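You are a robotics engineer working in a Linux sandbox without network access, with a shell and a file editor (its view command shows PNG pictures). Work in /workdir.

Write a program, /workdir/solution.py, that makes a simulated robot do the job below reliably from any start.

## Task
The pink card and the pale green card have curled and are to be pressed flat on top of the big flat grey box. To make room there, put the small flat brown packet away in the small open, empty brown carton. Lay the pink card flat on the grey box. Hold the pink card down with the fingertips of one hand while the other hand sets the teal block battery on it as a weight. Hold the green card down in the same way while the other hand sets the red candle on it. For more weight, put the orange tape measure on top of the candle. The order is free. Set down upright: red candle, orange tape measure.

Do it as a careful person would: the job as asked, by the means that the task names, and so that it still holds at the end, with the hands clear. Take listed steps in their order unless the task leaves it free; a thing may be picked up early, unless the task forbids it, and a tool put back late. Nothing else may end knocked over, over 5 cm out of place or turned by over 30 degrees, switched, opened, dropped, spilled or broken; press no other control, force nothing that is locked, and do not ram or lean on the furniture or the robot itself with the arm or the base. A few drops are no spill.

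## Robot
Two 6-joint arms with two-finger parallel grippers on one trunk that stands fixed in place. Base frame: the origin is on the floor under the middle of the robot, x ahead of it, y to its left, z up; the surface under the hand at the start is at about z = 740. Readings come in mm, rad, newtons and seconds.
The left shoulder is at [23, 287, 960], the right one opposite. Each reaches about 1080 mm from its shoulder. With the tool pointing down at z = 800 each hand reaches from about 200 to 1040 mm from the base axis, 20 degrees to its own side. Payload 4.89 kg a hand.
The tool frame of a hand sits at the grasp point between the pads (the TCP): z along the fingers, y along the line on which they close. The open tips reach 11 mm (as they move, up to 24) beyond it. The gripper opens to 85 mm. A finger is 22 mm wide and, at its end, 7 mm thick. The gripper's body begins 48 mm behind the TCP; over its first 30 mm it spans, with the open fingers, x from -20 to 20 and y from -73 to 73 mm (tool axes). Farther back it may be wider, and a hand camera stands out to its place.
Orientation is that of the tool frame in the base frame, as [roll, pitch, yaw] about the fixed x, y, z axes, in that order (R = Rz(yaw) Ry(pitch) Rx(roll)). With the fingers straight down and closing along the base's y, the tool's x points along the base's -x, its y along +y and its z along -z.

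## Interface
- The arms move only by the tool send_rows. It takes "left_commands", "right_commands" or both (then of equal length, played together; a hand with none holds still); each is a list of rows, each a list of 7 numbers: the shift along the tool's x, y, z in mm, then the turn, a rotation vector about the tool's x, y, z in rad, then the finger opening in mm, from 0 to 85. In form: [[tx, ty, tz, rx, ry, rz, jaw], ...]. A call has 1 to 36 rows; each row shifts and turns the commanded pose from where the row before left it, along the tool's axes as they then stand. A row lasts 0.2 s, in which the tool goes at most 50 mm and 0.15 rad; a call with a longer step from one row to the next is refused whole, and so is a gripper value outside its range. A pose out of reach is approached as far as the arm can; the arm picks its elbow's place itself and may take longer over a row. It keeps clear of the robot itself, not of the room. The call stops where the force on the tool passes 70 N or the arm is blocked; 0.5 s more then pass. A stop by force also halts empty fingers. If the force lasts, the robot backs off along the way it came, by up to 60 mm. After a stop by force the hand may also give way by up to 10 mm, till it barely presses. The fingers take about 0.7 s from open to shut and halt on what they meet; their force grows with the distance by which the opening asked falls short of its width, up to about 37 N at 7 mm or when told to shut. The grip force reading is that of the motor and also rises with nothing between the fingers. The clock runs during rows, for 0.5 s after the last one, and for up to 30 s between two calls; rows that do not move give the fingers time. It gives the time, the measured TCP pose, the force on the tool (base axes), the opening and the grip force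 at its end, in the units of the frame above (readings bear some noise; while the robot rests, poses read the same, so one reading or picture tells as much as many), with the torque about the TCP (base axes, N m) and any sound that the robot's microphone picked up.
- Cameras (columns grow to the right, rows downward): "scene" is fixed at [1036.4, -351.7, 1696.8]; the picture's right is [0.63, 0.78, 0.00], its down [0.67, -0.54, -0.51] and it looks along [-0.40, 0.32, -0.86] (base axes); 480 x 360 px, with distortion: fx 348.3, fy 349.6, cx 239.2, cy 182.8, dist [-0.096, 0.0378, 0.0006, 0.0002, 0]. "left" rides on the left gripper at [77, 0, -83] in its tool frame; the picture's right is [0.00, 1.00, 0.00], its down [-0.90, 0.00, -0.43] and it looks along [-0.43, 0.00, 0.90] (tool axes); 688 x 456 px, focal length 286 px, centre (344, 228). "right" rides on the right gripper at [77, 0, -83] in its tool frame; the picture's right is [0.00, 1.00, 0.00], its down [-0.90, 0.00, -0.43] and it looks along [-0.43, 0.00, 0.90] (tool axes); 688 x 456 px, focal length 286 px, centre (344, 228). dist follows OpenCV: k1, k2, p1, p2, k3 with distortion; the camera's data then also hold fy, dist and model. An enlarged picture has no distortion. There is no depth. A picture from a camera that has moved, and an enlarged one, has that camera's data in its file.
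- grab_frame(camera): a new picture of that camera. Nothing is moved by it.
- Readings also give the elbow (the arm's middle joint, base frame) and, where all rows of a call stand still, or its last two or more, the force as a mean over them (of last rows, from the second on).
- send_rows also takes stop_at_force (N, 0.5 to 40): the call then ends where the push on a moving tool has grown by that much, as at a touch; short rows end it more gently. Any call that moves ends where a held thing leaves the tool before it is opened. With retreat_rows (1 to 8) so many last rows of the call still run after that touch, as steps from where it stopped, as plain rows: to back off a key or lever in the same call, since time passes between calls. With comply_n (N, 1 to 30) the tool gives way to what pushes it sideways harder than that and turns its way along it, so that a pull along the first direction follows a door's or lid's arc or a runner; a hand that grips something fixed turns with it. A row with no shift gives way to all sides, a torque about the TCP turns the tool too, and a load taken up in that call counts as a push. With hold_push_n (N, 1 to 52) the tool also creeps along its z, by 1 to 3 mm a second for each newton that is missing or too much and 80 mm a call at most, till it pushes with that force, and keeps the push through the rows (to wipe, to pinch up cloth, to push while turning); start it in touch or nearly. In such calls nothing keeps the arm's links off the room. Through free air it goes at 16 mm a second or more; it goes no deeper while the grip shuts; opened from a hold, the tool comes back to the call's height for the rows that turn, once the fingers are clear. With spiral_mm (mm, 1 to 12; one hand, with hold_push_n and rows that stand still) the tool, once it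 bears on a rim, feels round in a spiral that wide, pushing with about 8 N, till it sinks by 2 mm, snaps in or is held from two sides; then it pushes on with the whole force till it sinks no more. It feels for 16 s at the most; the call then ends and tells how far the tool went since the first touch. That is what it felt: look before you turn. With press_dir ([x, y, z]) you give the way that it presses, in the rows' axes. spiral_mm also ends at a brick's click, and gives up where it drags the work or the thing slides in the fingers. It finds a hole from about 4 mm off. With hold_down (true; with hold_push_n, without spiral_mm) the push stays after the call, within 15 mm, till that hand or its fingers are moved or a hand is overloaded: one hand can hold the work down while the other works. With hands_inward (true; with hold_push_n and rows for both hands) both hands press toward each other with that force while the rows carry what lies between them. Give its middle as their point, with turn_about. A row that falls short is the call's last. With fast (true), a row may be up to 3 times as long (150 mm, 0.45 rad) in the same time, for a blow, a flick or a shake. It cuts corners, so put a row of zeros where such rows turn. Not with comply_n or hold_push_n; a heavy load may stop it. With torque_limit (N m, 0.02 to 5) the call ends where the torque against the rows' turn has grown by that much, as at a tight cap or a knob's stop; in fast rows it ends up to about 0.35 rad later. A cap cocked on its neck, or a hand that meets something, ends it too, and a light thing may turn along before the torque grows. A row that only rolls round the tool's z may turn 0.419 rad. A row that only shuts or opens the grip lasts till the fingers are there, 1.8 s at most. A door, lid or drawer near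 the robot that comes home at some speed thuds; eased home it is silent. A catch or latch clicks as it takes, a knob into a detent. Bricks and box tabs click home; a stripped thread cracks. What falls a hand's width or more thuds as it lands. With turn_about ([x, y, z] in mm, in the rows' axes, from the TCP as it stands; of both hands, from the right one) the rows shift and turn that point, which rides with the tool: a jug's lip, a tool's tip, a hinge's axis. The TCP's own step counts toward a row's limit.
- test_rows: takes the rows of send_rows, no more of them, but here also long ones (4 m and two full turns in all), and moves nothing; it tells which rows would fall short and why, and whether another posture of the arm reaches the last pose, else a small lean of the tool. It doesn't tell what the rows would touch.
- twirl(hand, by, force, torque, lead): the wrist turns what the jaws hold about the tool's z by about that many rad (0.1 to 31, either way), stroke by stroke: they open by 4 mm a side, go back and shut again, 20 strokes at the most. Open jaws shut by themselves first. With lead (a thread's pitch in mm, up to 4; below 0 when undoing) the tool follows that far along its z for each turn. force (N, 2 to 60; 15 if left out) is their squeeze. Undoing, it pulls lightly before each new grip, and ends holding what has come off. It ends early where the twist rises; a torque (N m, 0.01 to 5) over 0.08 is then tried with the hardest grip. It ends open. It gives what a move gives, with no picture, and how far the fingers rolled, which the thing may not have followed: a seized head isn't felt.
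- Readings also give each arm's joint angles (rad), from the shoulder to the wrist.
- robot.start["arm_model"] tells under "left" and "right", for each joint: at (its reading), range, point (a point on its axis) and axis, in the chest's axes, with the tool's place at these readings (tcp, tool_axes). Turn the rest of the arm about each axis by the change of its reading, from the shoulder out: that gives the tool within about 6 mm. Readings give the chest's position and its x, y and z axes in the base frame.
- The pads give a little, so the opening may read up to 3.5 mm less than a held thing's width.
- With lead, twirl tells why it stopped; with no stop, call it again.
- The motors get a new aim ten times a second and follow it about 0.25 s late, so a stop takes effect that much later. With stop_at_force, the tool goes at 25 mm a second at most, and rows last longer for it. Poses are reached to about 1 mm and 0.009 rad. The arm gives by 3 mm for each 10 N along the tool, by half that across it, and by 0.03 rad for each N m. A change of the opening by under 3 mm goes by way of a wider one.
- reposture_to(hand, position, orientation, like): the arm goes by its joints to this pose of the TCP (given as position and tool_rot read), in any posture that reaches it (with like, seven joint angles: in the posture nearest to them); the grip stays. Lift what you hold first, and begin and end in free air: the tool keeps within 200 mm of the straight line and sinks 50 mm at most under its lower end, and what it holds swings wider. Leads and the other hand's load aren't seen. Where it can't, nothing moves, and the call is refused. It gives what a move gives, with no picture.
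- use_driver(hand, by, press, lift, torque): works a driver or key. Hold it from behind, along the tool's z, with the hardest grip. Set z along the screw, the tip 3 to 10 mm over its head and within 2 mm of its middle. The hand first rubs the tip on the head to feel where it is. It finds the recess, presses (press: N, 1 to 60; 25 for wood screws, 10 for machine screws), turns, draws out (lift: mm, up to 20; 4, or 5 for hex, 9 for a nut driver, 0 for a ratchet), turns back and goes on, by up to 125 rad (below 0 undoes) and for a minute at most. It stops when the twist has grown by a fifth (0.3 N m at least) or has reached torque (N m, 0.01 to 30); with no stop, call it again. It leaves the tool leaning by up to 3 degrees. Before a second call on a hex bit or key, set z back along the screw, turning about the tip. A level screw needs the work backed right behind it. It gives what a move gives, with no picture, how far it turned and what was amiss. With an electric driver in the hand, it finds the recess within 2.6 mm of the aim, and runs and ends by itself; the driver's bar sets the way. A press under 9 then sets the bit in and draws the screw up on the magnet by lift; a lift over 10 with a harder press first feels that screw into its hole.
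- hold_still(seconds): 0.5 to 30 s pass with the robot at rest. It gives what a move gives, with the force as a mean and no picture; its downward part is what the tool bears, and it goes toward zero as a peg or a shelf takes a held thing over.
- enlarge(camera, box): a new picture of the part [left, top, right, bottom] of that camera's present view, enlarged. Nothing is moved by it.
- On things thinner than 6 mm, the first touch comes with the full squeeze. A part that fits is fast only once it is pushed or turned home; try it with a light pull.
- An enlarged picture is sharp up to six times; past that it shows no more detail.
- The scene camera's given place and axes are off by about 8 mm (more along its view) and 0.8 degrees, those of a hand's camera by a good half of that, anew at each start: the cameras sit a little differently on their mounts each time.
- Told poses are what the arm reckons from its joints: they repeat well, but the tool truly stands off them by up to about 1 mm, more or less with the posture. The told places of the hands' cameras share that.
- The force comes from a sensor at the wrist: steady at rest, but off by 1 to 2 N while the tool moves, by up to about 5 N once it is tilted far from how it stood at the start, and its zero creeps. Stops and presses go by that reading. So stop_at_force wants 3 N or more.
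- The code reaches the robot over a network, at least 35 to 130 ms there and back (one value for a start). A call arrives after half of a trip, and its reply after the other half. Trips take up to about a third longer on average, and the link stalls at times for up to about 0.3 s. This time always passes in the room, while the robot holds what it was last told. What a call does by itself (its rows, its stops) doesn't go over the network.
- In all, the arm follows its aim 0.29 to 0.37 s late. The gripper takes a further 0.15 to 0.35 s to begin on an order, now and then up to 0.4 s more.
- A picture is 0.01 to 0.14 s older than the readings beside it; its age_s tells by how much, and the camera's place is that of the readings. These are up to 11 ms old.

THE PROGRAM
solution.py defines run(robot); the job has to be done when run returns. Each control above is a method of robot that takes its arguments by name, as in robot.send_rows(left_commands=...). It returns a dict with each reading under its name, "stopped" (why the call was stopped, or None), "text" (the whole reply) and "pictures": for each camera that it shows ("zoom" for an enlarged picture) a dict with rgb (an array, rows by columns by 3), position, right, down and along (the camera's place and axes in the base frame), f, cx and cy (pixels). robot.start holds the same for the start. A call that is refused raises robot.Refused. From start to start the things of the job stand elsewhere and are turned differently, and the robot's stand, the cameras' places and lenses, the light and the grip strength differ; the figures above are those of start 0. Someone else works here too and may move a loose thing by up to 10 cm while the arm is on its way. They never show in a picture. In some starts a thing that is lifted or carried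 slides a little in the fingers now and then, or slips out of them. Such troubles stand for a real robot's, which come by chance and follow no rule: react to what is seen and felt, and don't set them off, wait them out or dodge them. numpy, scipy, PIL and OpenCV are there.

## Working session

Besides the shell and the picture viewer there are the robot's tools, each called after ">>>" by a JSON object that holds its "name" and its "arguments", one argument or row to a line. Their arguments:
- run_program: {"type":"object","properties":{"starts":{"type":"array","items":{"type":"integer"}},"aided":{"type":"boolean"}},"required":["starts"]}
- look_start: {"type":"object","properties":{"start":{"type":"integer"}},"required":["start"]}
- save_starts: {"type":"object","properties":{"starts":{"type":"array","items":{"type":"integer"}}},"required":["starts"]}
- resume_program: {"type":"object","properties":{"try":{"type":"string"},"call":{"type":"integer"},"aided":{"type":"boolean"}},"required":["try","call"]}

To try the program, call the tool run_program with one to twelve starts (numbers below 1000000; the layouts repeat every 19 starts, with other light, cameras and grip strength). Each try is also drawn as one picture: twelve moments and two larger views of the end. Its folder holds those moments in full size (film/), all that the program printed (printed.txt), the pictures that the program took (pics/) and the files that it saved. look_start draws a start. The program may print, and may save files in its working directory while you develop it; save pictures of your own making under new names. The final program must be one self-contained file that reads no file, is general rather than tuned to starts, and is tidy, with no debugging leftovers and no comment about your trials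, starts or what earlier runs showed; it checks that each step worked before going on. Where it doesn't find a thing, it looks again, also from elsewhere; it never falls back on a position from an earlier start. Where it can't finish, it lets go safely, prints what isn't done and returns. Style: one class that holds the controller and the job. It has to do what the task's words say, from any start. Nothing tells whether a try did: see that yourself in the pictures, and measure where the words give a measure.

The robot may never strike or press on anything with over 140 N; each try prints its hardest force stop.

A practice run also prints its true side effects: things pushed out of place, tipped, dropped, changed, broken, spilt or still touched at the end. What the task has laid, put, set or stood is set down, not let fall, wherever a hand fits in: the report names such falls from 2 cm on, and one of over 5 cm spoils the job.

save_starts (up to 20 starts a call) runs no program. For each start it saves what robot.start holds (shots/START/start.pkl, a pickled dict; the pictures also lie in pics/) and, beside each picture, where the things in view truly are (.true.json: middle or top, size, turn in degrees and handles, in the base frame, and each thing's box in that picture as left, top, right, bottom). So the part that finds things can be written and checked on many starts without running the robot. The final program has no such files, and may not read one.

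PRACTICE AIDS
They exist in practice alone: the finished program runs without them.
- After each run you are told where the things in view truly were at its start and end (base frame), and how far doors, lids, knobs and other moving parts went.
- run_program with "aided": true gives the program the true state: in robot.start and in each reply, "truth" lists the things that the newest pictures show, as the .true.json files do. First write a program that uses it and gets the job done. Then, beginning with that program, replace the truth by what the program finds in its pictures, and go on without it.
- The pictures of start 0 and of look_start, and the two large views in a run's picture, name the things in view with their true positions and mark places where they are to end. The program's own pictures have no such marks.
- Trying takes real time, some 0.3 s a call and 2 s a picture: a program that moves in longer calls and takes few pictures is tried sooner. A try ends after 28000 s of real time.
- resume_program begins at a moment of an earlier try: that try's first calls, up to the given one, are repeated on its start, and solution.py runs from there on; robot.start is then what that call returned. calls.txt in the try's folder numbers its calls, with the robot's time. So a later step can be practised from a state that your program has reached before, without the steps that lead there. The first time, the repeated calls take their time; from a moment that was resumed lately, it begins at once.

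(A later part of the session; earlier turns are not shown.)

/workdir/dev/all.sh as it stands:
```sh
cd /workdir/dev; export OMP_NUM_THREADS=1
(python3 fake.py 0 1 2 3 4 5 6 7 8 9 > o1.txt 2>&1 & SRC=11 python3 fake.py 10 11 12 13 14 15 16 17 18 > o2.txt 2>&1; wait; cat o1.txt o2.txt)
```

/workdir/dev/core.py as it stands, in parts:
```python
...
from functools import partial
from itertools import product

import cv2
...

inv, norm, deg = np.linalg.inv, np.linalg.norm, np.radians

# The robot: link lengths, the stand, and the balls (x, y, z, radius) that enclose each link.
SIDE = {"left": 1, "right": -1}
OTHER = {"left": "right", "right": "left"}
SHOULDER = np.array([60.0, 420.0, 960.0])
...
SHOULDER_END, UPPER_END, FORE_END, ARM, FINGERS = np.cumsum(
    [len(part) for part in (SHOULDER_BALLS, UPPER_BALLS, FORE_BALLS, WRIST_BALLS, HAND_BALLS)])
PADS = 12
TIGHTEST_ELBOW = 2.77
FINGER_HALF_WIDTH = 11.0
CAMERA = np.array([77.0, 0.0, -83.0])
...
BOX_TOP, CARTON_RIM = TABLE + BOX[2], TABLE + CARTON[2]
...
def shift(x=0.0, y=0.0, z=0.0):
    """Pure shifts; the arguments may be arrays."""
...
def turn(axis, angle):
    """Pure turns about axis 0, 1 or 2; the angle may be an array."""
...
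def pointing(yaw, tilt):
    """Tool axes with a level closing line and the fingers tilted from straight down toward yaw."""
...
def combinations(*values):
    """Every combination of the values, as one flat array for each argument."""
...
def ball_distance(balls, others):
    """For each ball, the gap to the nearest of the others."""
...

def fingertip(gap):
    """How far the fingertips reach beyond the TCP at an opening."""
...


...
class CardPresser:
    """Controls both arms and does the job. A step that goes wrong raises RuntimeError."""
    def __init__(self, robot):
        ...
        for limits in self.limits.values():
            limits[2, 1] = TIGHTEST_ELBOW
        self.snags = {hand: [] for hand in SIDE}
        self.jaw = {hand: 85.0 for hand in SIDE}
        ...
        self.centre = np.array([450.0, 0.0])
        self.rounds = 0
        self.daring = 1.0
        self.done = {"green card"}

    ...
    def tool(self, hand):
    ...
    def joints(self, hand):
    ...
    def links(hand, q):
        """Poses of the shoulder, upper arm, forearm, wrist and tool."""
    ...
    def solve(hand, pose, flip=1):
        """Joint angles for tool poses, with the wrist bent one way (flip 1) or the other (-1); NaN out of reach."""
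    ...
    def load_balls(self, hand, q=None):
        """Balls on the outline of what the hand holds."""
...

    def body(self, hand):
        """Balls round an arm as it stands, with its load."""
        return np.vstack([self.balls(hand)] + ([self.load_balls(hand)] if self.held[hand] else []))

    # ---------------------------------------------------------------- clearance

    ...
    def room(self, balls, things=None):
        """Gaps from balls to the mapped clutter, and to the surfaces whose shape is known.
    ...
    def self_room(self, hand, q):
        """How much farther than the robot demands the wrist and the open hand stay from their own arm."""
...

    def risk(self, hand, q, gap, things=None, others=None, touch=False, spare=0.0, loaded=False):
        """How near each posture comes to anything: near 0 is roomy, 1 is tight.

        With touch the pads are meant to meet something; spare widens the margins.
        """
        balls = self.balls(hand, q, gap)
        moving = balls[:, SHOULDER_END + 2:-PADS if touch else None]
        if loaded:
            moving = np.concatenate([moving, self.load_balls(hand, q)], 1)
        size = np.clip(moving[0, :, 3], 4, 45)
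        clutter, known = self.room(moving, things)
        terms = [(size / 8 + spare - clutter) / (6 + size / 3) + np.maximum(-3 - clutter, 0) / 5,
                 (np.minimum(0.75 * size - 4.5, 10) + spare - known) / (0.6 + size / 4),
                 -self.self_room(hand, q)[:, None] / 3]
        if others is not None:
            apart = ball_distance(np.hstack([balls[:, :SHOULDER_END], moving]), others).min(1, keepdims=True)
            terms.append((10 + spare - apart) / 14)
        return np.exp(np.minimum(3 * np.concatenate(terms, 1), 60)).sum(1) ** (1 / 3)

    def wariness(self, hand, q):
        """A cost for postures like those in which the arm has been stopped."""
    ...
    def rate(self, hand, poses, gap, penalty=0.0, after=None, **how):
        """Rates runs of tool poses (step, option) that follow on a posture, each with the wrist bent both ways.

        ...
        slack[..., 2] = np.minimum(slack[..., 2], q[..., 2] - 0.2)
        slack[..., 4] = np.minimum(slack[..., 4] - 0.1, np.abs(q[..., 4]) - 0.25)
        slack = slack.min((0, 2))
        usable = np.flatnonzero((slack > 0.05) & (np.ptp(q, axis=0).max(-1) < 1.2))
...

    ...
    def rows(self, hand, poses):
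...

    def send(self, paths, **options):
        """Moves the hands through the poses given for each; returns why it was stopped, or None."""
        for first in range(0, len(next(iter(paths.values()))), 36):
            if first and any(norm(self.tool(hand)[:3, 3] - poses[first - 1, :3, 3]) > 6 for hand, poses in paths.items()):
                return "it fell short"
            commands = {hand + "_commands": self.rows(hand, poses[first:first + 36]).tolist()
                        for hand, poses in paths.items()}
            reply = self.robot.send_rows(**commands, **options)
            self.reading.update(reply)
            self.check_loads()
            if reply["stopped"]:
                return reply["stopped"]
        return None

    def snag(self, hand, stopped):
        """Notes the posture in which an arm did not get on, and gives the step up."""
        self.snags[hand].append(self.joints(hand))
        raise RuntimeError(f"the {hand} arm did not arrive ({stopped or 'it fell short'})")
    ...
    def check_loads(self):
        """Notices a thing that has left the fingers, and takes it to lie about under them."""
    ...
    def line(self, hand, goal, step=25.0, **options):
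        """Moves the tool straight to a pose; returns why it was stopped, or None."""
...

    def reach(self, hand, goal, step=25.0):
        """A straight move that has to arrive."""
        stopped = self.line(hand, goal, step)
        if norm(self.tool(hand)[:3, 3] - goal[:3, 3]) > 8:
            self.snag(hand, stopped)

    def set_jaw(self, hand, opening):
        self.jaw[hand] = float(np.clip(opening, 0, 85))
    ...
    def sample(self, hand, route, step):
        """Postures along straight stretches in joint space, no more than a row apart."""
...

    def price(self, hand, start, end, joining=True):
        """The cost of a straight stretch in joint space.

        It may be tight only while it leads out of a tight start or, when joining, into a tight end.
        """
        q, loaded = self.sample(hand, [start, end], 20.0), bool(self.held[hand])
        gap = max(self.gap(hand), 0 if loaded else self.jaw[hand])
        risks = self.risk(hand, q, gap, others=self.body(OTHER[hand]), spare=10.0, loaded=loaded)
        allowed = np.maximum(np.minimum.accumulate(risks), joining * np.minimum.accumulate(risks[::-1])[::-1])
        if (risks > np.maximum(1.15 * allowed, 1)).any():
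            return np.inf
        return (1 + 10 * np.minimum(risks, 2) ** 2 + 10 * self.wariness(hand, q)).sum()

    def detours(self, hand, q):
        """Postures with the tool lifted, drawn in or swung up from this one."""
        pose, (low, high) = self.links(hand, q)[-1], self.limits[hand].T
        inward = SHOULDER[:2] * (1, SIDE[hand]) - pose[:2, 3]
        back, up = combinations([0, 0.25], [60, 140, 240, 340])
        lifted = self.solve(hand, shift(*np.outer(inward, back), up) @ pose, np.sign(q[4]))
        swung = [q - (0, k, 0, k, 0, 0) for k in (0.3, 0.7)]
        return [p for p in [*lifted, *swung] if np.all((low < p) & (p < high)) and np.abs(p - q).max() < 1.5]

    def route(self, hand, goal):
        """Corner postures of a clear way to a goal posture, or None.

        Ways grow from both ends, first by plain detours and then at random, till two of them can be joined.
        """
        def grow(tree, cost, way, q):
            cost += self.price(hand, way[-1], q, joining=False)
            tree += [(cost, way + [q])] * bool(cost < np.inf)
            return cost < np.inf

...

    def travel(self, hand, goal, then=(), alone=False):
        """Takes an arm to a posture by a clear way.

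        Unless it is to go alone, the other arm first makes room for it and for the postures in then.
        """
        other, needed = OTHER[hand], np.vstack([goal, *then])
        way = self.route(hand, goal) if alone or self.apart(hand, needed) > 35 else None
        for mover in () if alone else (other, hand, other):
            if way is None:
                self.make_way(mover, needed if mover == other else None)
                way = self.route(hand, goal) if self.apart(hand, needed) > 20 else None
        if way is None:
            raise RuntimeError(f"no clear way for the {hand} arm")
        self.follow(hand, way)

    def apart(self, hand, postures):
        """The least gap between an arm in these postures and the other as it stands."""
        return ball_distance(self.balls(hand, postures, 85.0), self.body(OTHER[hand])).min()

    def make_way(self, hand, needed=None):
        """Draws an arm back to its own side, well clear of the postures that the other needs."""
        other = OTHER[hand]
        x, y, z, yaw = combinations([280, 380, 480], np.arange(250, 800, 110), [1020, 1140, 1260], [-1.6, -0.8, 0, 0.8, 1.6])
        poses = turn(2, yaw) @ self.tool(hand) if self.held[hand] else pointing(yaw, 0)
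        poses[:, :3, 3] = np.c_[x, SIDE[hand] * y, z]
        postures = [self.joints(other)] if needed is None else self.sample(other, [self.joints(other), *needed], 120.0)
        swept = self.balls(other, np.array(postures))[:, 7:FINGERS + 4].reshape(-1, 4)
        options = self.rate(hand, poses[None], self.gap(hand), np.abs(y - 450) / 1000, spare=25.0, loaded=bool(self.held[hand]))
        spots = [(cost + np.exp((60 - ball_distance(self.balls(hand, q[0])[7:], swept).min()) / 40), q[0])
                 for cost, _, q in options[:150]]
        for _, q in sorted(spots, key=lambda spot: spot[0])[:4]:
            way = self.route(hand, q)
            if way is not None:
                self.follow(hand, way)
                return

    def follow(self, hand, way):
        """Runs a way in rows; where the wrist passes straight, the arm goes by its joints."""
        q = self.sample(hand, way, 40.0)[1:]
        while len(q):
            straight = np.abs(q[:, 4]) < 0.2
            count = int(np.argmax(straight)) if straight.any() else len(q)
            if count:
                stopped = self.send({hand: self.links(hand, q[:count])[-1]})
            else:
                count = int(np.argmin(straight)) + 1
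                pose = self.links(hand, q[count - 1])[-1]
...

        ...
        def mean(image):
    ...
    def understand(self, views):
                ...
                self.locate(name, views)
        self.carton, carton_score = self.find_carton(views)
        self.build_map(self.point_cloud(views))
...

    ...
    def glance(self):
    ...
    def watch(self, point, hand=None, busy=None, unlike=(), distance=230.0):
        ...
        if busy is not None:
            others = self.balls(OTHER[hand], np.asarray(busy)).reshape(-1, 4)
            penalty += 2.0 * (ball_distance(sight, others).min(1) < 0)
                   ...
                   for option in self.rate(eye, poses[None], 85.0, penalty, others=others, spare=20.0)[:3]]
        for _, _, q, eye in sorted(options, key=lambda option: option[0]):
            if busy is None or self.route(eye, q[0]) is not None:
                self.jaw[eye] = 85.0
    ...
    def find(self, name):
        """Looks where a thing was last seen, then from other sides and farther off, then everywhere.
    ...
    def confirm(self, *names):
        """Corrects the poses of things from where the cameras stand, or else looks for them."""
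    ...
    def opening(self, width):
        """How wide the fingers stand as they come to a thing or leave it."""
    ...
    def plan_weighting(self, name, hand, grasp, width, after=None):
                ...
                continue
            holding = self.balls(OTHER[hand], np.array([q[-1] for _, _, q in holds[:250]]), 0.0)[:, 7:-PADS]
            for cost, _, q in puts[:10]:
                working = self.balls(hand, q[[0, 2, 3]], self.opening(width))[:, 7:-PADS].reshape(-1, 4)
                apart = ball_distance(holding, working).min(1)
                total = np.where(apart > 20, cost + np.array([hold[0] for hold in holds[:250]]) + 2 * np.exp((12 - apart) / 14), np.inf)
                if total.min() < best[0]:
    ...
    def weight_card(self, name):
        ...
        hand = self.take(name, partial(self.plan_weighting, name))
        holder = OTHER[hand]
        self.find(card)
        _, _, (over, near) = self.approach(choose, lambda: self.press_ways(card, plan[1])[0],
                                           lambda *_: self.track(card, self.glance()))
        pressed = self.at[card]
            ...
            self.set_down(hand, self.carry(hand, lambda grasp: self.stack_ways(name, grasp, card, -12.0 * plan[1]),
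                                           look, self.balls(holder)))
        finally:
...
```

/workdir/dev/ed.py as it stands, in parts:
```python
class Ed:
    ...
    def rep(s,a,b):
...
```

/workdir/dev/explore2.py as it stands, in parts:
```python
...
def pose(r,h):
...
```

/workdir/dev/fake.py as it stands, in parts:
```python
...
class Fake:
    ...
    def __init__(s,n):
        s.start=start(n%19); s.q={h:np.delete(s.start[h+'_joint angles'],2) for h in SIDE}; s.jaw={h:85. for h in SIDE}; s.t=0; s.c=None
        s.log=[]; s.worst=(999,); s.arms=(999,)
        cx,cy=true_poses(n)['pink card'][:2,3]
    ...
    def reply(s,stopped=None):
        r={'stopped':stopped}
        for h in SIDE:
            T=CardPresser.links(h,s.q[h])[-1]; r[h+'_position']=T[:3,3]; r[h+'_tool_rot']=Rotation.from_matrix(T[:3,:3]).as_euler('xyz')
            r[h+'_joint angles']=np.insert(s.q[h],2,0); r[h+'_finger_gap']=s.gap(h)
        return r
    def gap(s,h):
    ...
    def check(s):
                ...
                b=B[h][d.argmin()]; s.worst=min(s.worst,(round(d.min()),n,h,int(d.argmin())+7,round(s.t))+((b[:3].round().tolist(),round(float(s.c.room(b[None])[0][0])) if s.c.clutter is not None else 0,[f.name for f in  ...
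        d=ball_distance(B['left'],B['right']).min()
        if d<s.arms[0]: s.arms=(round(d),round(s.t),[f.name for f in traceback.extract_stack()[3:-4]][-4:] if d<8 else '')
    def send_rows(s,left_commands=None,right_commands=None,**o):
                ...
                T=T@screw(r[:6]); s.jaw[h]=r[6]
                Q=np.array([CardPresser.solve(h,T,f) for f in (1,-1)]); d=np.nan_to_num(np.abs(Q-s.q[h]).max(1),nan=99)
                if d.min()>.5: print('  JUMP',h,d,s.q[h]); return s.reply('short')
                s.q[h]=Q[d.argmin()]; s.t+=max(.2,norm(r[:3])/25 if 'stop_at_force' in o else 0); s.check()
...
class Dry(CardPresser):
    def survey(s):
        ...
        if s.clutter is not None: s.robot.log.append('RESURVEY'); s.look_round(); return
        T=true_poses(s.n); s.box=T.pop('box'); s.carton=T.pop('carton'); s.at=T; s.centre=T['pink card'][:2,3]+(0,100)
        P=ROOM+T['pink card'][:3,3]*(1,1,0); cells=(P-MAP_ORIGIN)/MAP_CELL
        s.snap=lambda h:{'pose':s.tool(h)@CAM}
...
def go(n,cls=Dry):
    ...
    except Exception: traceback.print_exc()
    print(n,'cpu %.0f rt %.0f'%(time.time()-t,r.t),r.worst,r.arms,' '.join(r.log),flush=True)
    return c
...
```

```bash
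cd /workdir/dev && cat > e3.py <<'EOF'
from ed import Ed
e=Ed()
e.rep('TIGHTEST_ELBOW = 2.77\n','TIGHTEST_ELBOW, TIGHTEST_WRIST = 2.77, 2.5\n')
e.rep('''            limits[2, 1] = TIGHTEST_ELBOW
''','''            limits[2, 1], limits[4] = TIGHTEST_ELBOW, (-TIGHTEST_WRIST, TIGHTEST_WRIST)
''')
e.rep('''        slack[..., 4] = np.minimum(slack[..., 4] - 0.1, np.abs(q[..., 4]) - 0.25)
''','''        slack[..., 4] = np.minimum(slack[..., 4], np.abs(q[..., 4]) - 0.25)
''')
e.rep('''def fingertip(gap):''','''def bulky(balls):
    """An arm's balls with the wide berth that the robot gives its elbow."""
    balls = balls.copy()
    balls[..., UPPER_END - 2:UPPER_END + 1, 3] += 25
    return balls


def fingertip(gap):''')
e.method('body','''
    def body(self, hand):
        """Balls round an arm as it stands, with its load."""
        return np.vstack([bulky(self.balls(hand))] + ([self.load_balls(hand)] if self.held[hand] else []))
''')
e.method('risk','''
    def risk(self, hand, q, gap, things=None, others=None, touch=False, spare=0.0, loaded=False):
        """How near each posture comes to anything: near 0 is roomy, 1 is tight.

        With touch the pads are meant to meet something; spare widens the margins.
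        """
        balls, terms = self.balls(hand, q, gap)[:, :-PADS if touch else None], [-self.self_room(hand, q)[:, None] / 3]
        if loaded:
            load = self.load_balls(hand, q)
            terms.append((20 - ball_distance(load, balls[:, :FORE_END]).min(1, keepdims=True)) / 8)
            balls = np.hstack([balls, load])
        if others is not None:
            terms.append((18 + spare / 2 - ball_distance(bulky(balls), others).min(1, keepdims=True)) / 10)
        moving = balls[:, SHOULDER_END + 2:]
        size = np.clip(moving[0, :, 3], 4, 45)
        clutter, known = self.room(moving, things)
        terms += [(size / 8 + spare - clutter) / (6 + size / 3) + np.maximum(-3 - clutter, 0) / 5,
                  (np.minimum(0.75 * size - 4.5, 10) + spare - known) / (0.6 + size / 4)]
        return np.exp(np.minimum(3 * np.hstack(terms), 60)).sum(1) ** (1 / 3)
''')
e.method('send','''
    def send(self, paths, **options):
        """Moves the hands through the poses given for each; returns why it was stopped, or None."""
        for first in range(0, len(next(iter(paths.values()))), 35):
            part = {hand: poses[max(first - 1, 0):first + 35] for hand, poses in paths.items()}
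            lengths = {hand: norm(poses[-1, :3, 3] - self.tool(hand)[:3, 3]) for hand, poses in part.items()}
            reply = self.robot.send_rows(**{hand + "_commands": self.rows(hand, poses).tolist()
                                            for hand, poses in part.items()}, **options)
            self.reading.update(reply)
            self.check_loads()
            if reply["stopped"]:
                return reply["stopped"]
            for hand, poses in part.items():
                if norm(poses[-1, :3, 3] - self.tool(hand)[:3, 3]) > 6 + 0.02 * lengths[hand]:
                    self.snag(hand, "it fell short")
        return None
''')
e.method('snag','''
    def snag(self, hand, reason):
        """Notes the posture in which an arm did not get on, and gives the step up."""
        self.snags[hand].append(self.joints(hand))
        raise RuntimeError(f"the {hand} arm did not arrive: {reason}")
''')
e.method('reach','''
    def reach(self, hand, goal, step=25.0):
        """A straight move that has to arrive."""
        stopped = self.line(hand, goal, step)
        if stopped:
            self.snag(hand, stopped)
''')
e.method('price','''
    def price(self, hand, start, end, joining=True):
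        """The cost of a straight stretch in joint space.

        It may be tight only while it leads out of a tight start or, when joining, into a tight end.
        A wrist that passes straight gets more room, and a load is kept low and over the table.
        """
        q, loaded = self.sample(hand, [start, end], 20.0), bool(self.held[hand])
        gap = max(self.gap(hand), 0 if loaded else self.jaw[hand])
        spare = 7 + 35 * np.exp(-(q[:, 4:5] / 0.25) ** 2)
        risks = self.risk(hand, q, gap, others=self.body(OTHER[hand]), spare=spare, loaded=loaded)
        allowed = np.maximum(np.minimum.accumulate(risks), joining * np.minimum.accumulate(risks[::-1])[::-1])
        if (risks > np.maximum(1.15 * allowed, 1)).any():
            return np.inf
        x, _, z = (self.load_balls(hand, q)[..., :3].mean(1) if loaded else self.links(hand, q)[-1][:, :3, 3]).T
        exposure = loaded * (np.maximum(z - BOX_TOP, 0) / 20 + np.maximum(self.front - x, 0) / 4) + np.maximum(z - 1350, 0) / 30
        return (1 + 10 * np.minimum(risks, 2) ** 2 + 10 * self.wariness(hand, q) + exposure).sum()
''')
e.method('detours','''
    def detours(self, hand, q):
        """Postures with the tool drawn back, lifted, drawn in or swung up from this one."""
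        pose, (low, high) = self.links(hand, q)[-1], self.limits[hand].T
        inward = SHOULDER[:2] * (1, SIDE[hand]) - pose[:2, 3]
        back, up = combinations([0, 0.25], [35, 70, 105, 160, 240, 340])
        poses = np.vstack([shift(*np.outer(inward, back), up) @ pose, pose @ shift(z=[-60])])
        postures = [*self.solve(hand, poses, np.sign(q[4])), *(q - (0, k, 0, k, 0, 0) for k in (0.3, 0.7))]
        return [p for p in postures if np.all((low < p) & (p < high)) and np.abs(p - q).max() < 1.5]

    def shorten(self, hand, way):
        """The cheapest way through some of the corners and midpoints of a way, with its cost."""
        stops = way[:1] + [q for a, b in zip(way, way[1:]) for q in ((a + b) / 2, b)]
        best = [(0.0, stops[:1])]
        for q in stops[1:]:
            best.append(min([(cost + self.price(hand, part[-1], q), part + [q]) for cost, part in best], key=COST))
        return best[-1] if best[-1][0] < np.inf else (np.inf, way)
''')
e.method('route','''
    def route(self, hand, goal, search=True):
        """Corner postures of a clear way to a goal posture, or None.

        Ways grow from both ends by plain detours and, if none of them join and a search is wanted, at random.
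        """
        def grow(tree, cost, way, q):
            cost += self.price(hand, way[-1], q, joining=False)
            if cost < np.inf:
                tree.append((cost, way + [q]))
            return cost < np.inf

        def join(outs, backs, tries):
            pairs = [(first + last + 25 * np.abs(out[-1] - back[-1])[:3].sum(), first + last, out, back)
                     for (first, out), (last, back) in product(outs, backs)]
            for _, cost, out, back in sorted(pairs, key=COST)[:tries]:
                cost += self.price(hand, out[-1], back[-1])
                if cost < np.inf:
                    yield cost, out + back[::-1]

        trees = [(0.0, [self.joints(hand)])], [(0.0, [goal])]
        for tree in trees:
            for q in self.detours(hand, tree[0][1][0]):
                grow(tree, *tree[0], q)
        found, chance = list(islice(join(*trees, 200), 12)), np.random.default_rng(0)
        low, high = self.limits[hand].T
        for k in range(600 if search and not found else 0):
            tree, other = trees[k % 2], trees[1 - k % 2]
            cost, way = min([tree[i] for i in chance.integers(len(tree), size=2)], key=COST)
            offset = chance.normal((0, -0.1, 0, 0, 0, 0), (0.4, 0.3, 0.4, 0.6, 0.5, 0.8)) + (other[0][1][0] - way[-1]) / 3
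            if grow(tree, cost, way, np.clip(way[-1] + chance.uniform(0.1, 1) * offset, low + 0.05, high - 0.05)):
                ends = (other, tree[-1:]) if k % 2 else (tree[-1:], other)
                found += [self.shorten(hand, way) for _, way in islice(join(*ends, 3), 1)]
            if len(found) == 4:
                break
        return min(found, key=COST)[1] if found else None
''')
e.rep('from itertools import product\n','from itertools import islice, product\nfrom operator import itemgetter\n')
e.rep('inv, norm, deg = np.linalg.inv, np.linalg.norm, np.radians\n','inv, norm, deg = np.linalg.inv, np.linalg.norm, np.radians\nCOST = itemgetter(0)\n')
e.method('travel','''
    def travel(self, hand, goal, then=(), alone=False):
        """Takes an arm to a posture by a clear way.

        Unless it is to go alone, the other arm first makes room for it and for the postures in then.
        """
        other, needed, way = OTHER[hand], np.vstack([goal, *then]), None
        direct = self.sample(hand, [self.joints(hand), goal], 60.0) if self.held[hand] else needed
        if alone or self.apart(hand, np.vstack([direct, needed])) > 35:
            way = self.route(hand, goal, search=alone)
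        for mover in () if alone else (other, hand, other):
            if way is None:
                self.make_way(mover, needed if mover == other else None)
                way = self.route(hand, goal) if self.apart(hand, needed) > 20 else None
        if way is None:
            self.snags[hand].append(goal)
            raise RuntimeError(f"there is no clear way for the {hand} arm")
        self.follow(hand, way)
''')
e.rep('''        return ball_distance(self.balls(hand, postures, 85.0), self.body(OTHER[hand])).min()''','''        return ball_distance(bulky(self.balls(hand, postures, 85.0)), self.body(OTHER[hand])).min()''')
e.method('make_way','''
    def make_way(self, hand, needed=None):
        """Draws an arm back to its own side, well clear of the postures that the other needs.

        A load goes no farther than it has to.
        """
        other, loaded = OTHER[hand], bool(self.held[hand])
        if loaded:
            x, y, z, yaw = combinations([-90, 0, 90], [0, 80, 160, 260], [0, 70, 140, 240], [-0.8, 0, 0.8])
            poses = turn(2, yaw) @ self.tool(hand)
            poses[:, :3, 3] = self.tool(hand)[:3, 3] + np.c_[x, SIDE[hand] * y, z]
            penalty = norm([x, y, 1.5 * z], axis=0) / 250 + np.maximum(self.front - poses[:, 0, 3], 0) / 20
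        else:
            x, y, z, yaw = combinations([280, 380, 480], np.arange(250, 800, 110), [1020, 1140, 1260], np.arange(-2, 3) * 0.8)
            poses, penalty = shift(x, SIDE[hand] * y, z) @ pointing(yaw, 0), np.abs(y - 450) / 1000
        postures = [self.joints(other)] if needed is None else self.sample(other, [self.joints(other), *needed], 120.0)
        swept = bulky(self.balls(other, np.array(postures)))[:, SHOULDER_END:FINGERS + 4].reshape(-1, 4)
        options = self.rate(hand, poses[None], self.gap(hand), penalty, spare=8.0 if loaded else 25.0, loaded=loaded)
        spots = [(cost + np.exp((60 - ball_distance(bulky(self.balls(hand, q[0]))[SHOULDER_END:], swept).min()) / 25), q[0])
                 for cost, _, q in options[:150]]
        spots = [q for _, q in sorted(spots, key=COST)]
        for q, search in [(q, False) for q in spots[:5]] + [(q, True) for q in spots[:2]]:
            way = self.route(hand, q, search)
            if way is not None:
                self.follow(hand, way)
                return
''')
e.method('follow','''
    def follow(self, hand, way):
        """Runs a way in rows, slowly with a load."""
        q = self.sample(hand, way, 20.0 if self.held[hand] else 40.0)[1:]
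        stopped = self.send({hand: self.links(hand, q)[-1]})
        if stopped or np.abs(self.joints(hand) - q[-1]).max() > 0.15:
            self.snag(hand, stopped or "it took another posture")
''')
e.rep('''        self.rounds = 0
''','''        self.front = 300.0
        self.rounds = 0
''')
e.rep('''        self.carton, carton_score =''','''        self.front = min([pose[0, 3] for pose in (self.box, *self.at.values())]) - 20
        self.carton, carton_score =''')
e.rep('''            others = self.balls(OTHER[hand], np.asarray(busy)).reshape(-1, 4)''','''            others = np.vstack([*bulky(self.balls(OTHER[hand], np.asarray(busy))), self.body(OTHER[hand])])''')
e.rep('''self.route(eye, q[0]) is not None''','''self.route(eye, q[0], search=False) is not None''')
e.rep('''holding = self.balls(OTHER[hand], np.array([q[-1] for _, _, q in holds[:250]]), 0.0)[:, 7:-PADS]''','''holding = bulky(self.balls(OTHER[hand], np.array([q[-1] for _, _, q in holds[:250]]), 0.0))[:, SHOULDER_END:-PADS]''')
e.rep('''working = self.balls(hand, q[[0, 2, 3]], self.opening(width))[:, 7:-PADS].reshape(-1, 4)''','''working = bulky(self.balls(hand, q[[0, 2, 3]], self.opening(width)))[:, SHOULDER_END:-PADS].reshape(-1, 4)''')
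e.rep('''np.where(apart > 20, cost''','''np.where(apart > 22, cost''')
e.rep('''look, self.balls(holder)))''','''look, self.body(holder)))''')
e.s=e.s.replace('key=lambda option: option[0]','key=COST')
e.rep('''        holder = OTHER[hand]
        self.find(card)
''','''        holder = OTHER[hand]
''')
e.rep('''lambda *_: self.track(card, self.glance()))''','''lambda *_: self.confirm(card))''')
e.save()
EOF
python3 e3.py && python3 - <<'EOF'
s=open('/workdir/dev/fake.py').read()
s=s.replace("s.centre=T['pink card'][:2,3]+(0,100)\n","s.centre=T['pink card'][:2,3]+(0,100); s.front=min(p[0,3] for p in T.values())-20\n")
s=s.replace("        d=ball_distance(B['left'],B['right']).min()","""        for h in SIDE:
            if s.c.held[h]:
                p=(CardPresser.links(h,s.q[h])[-1]@inv(s.c.held[h][1]))[:3,3]; n=s.c.held[h][0][:3]; s.high[n]=max(s.high.get(n,0),int(p[2]-740)); s.fr=min(s.fr,int(p[0]-s.c.front))
        d=ball_distance(B['left'],B['right']).min()""")
s=s.replace("s.log=[];","s.log=[]; s.high={}; s.fr=99;")
s=s.replace("r.worst,r.arms,' '.join(r.log)","r.worst,r.arms,list(r.high.values()),r.fr,' '.join(x for x in r.log if __import__('os').environ.get('V') or 'D' in x or 'SURV' in x)")
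s=s.replace("Q=np.array([CardPresser.solve(h,T,f) for f in (1,-1)]); d=np.nan_to_num(np.abs(Q-s.q[h]).max(1),nan=99)\n                if d.min()>.5","Q=np.array([CardPresser.solve(h,T,f) for f in (1,-1)]); d=np.nan_to_num(np.abs(Q-s.q[h]).max(1),nan=99)\n                if d.min()>.5")
open('/workdir/dev/fake.py','w').write(s)
EOF
sed -i 's/cat o1.txt o2.txt)/cat o1.txt o2.txt | grep -v "job is done")/' all.sh; time bash all.sh
```

```text
0 cpu 11 rt 237 (25, 'tin', 'right', 54, 76) (34, 144, '') [186, 234, 248, 171, 240] 19 
1 cpu 19 rt 234 (16, 'sewing', 'left', 31, 133) (33, 141, '') [184, 248, 179, 305, 239] 16 
2 cpu 9 rt 244 (10, 'sewing', 'left', 31, 145) (32, 153, '') [221, 167, 300, 206, 240] 19 
3 cpu 9 rt 235 (9, 'sewing', 'left', 58, 121) (25, 102, '') [188, 166, 179, 221, 240] 19 
4 cpu 16 rt 227 (25, 'tin', 'right', 51, 80) (35, 142, '') [184, 252, 179, 229, 240] 6 
5 cpu 19 rt 249 (11, 'tower', 'right', 19, 206) (29, 154, '') [184, 167, 179, 230, 240] 19 R(t8 y97 D1.7)
6 cpu 15 rt 234 (14, 'sewing', 'left', 43, 124) (30, 155, '') [184, 168, 179, 171, 240] 19 
7 cpu 13 rt 219 (18, 'sewing', 'left', 25, 131) (32, 138, '') [187, 168, 144, 171, 240] 19 
8 cpu 9 rt 250 (5, 'tower', 'right', 13, 179, [378.0, -94.0, 1072.0], 6, ['weight_card', 'hold_down', 'touch_down', 'line']) (8, 156, ['work_on', 'weight_card', 'set_down', 'touch_down']) [176, 212, 400, 406, 239] 19 L(t52 y-137 cu D1.3)
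9 cpu 10 rt 255 (25, 'tin', 'right', 51, 90) (32, 158, '') [188, 350, 304, 205, 240] -58 
10 cpu 12 rt 228 (30, 'tin', 'left', 54, 85) (27, 140, '') [188, 168, 144, 192, 240] 19 
11 cpu 12 rt 306 (1, 'sewing', 'left', 18, 181, [707.0, 368.0, 1057.0], 10, ['work_on', 'weight_card', 'take', 'line']) (26, 220, '') [184, 167, 259, 290, 239] 19 L(t38 y118 cu D1.3)
there is no clear way for the right arm
12 cpu 28 rt 291 (7, 'sewing', 'left', 31, 131, [526.0, 377.0, 1021.0], 12, ['approach', 'approach', 'travel', 'follow']) (22, 194, '') [184, 168, 302, 229, 240] 19 
13 cpu 11 rt 270 (12, 'sewing', 'left', 31, 145) (20, 204, '') [188, 168, 212, 239, 272] -29 
14 cpu 13 rt 240 (16, 'sewing', 'right', 35, 167) (31, 147, '') [180, 234, 181, 171, 239] 19 
15 cpu 9 rt 228 (30, 'tin', 'left', 54, 78) (32, 139, '') [184, 168, 305, 171, 240] 19 
16 cpu 18 rt 256 (21, 'sewing', 'left', 31, 131) (28, 203, '') [189, 502, 263, 330, 240] 19 
17 cpu 11 rt 238 (29, 'sewing', 'left', 40, 138) (32, 147, '') [218, 168, 144, 205, 240] 19 
18 cpu 10 rt 229 (31, 'tin', 'left', 54, 79) (32, 140, '') [184, 168, 304, 230, 240] 19 
real	2m9.230s
user	4m10.866s
sys	0m2.137s
```

```bash
cd /workdir && wc -l dev/core.py && python3 -c "compile(open('dev/core.py').read(),'c','exec')" && grep -n "    def " dev/core.py | awk '{printf "%s ", $3}' | sed 's/([^ ]*//g' | cut -c1-1500; echo; tail -3 solution.py | cut -c1-120
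```

```text
1454 dev/core.py
__init__ tool joints gap links solve finger_balls balls load_balls body solids without room self_room risk wariness rate rows send snag gripping check_loads line reach set_jaw sample price detours shorten route grow join travel apart make_way follow snap as_view project ground balance coloured blobs outside sightings overlap fit moved misfit on_box rests freedom locate track overhead rectangle find_carton calibrate mounts misfit depth_points small mean point_cloud carton_walls build_map move_both look_round get_bearings survey understand glance watch find confirm settle layout refit check_grasp raised_end grips opening pick_ways choose_pick put_ways carton_ways card_ways stack_ways press_ways plan_put plan_weighting approach take choose touch_down release set_down carry choose hold_down put_back ways stow_packet look lay_card study look_at_card look_at_box weight_card choose look top_candle ways look in_place inspect attempt let_go work_on do_job 

        if np.isfinite(q).all() and abs(q[5]) < 3:
            c.move_both({'right': q}); v = c.snap('right'); p = c.project(v, np.array([848., -248, 774]))[0]
            robot.enlarge(camera='right', box=[int(p[0] - 75), int(max(p[1] - 60, 0)), int(p[0] + 75), int(p[1] + 60)])
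```

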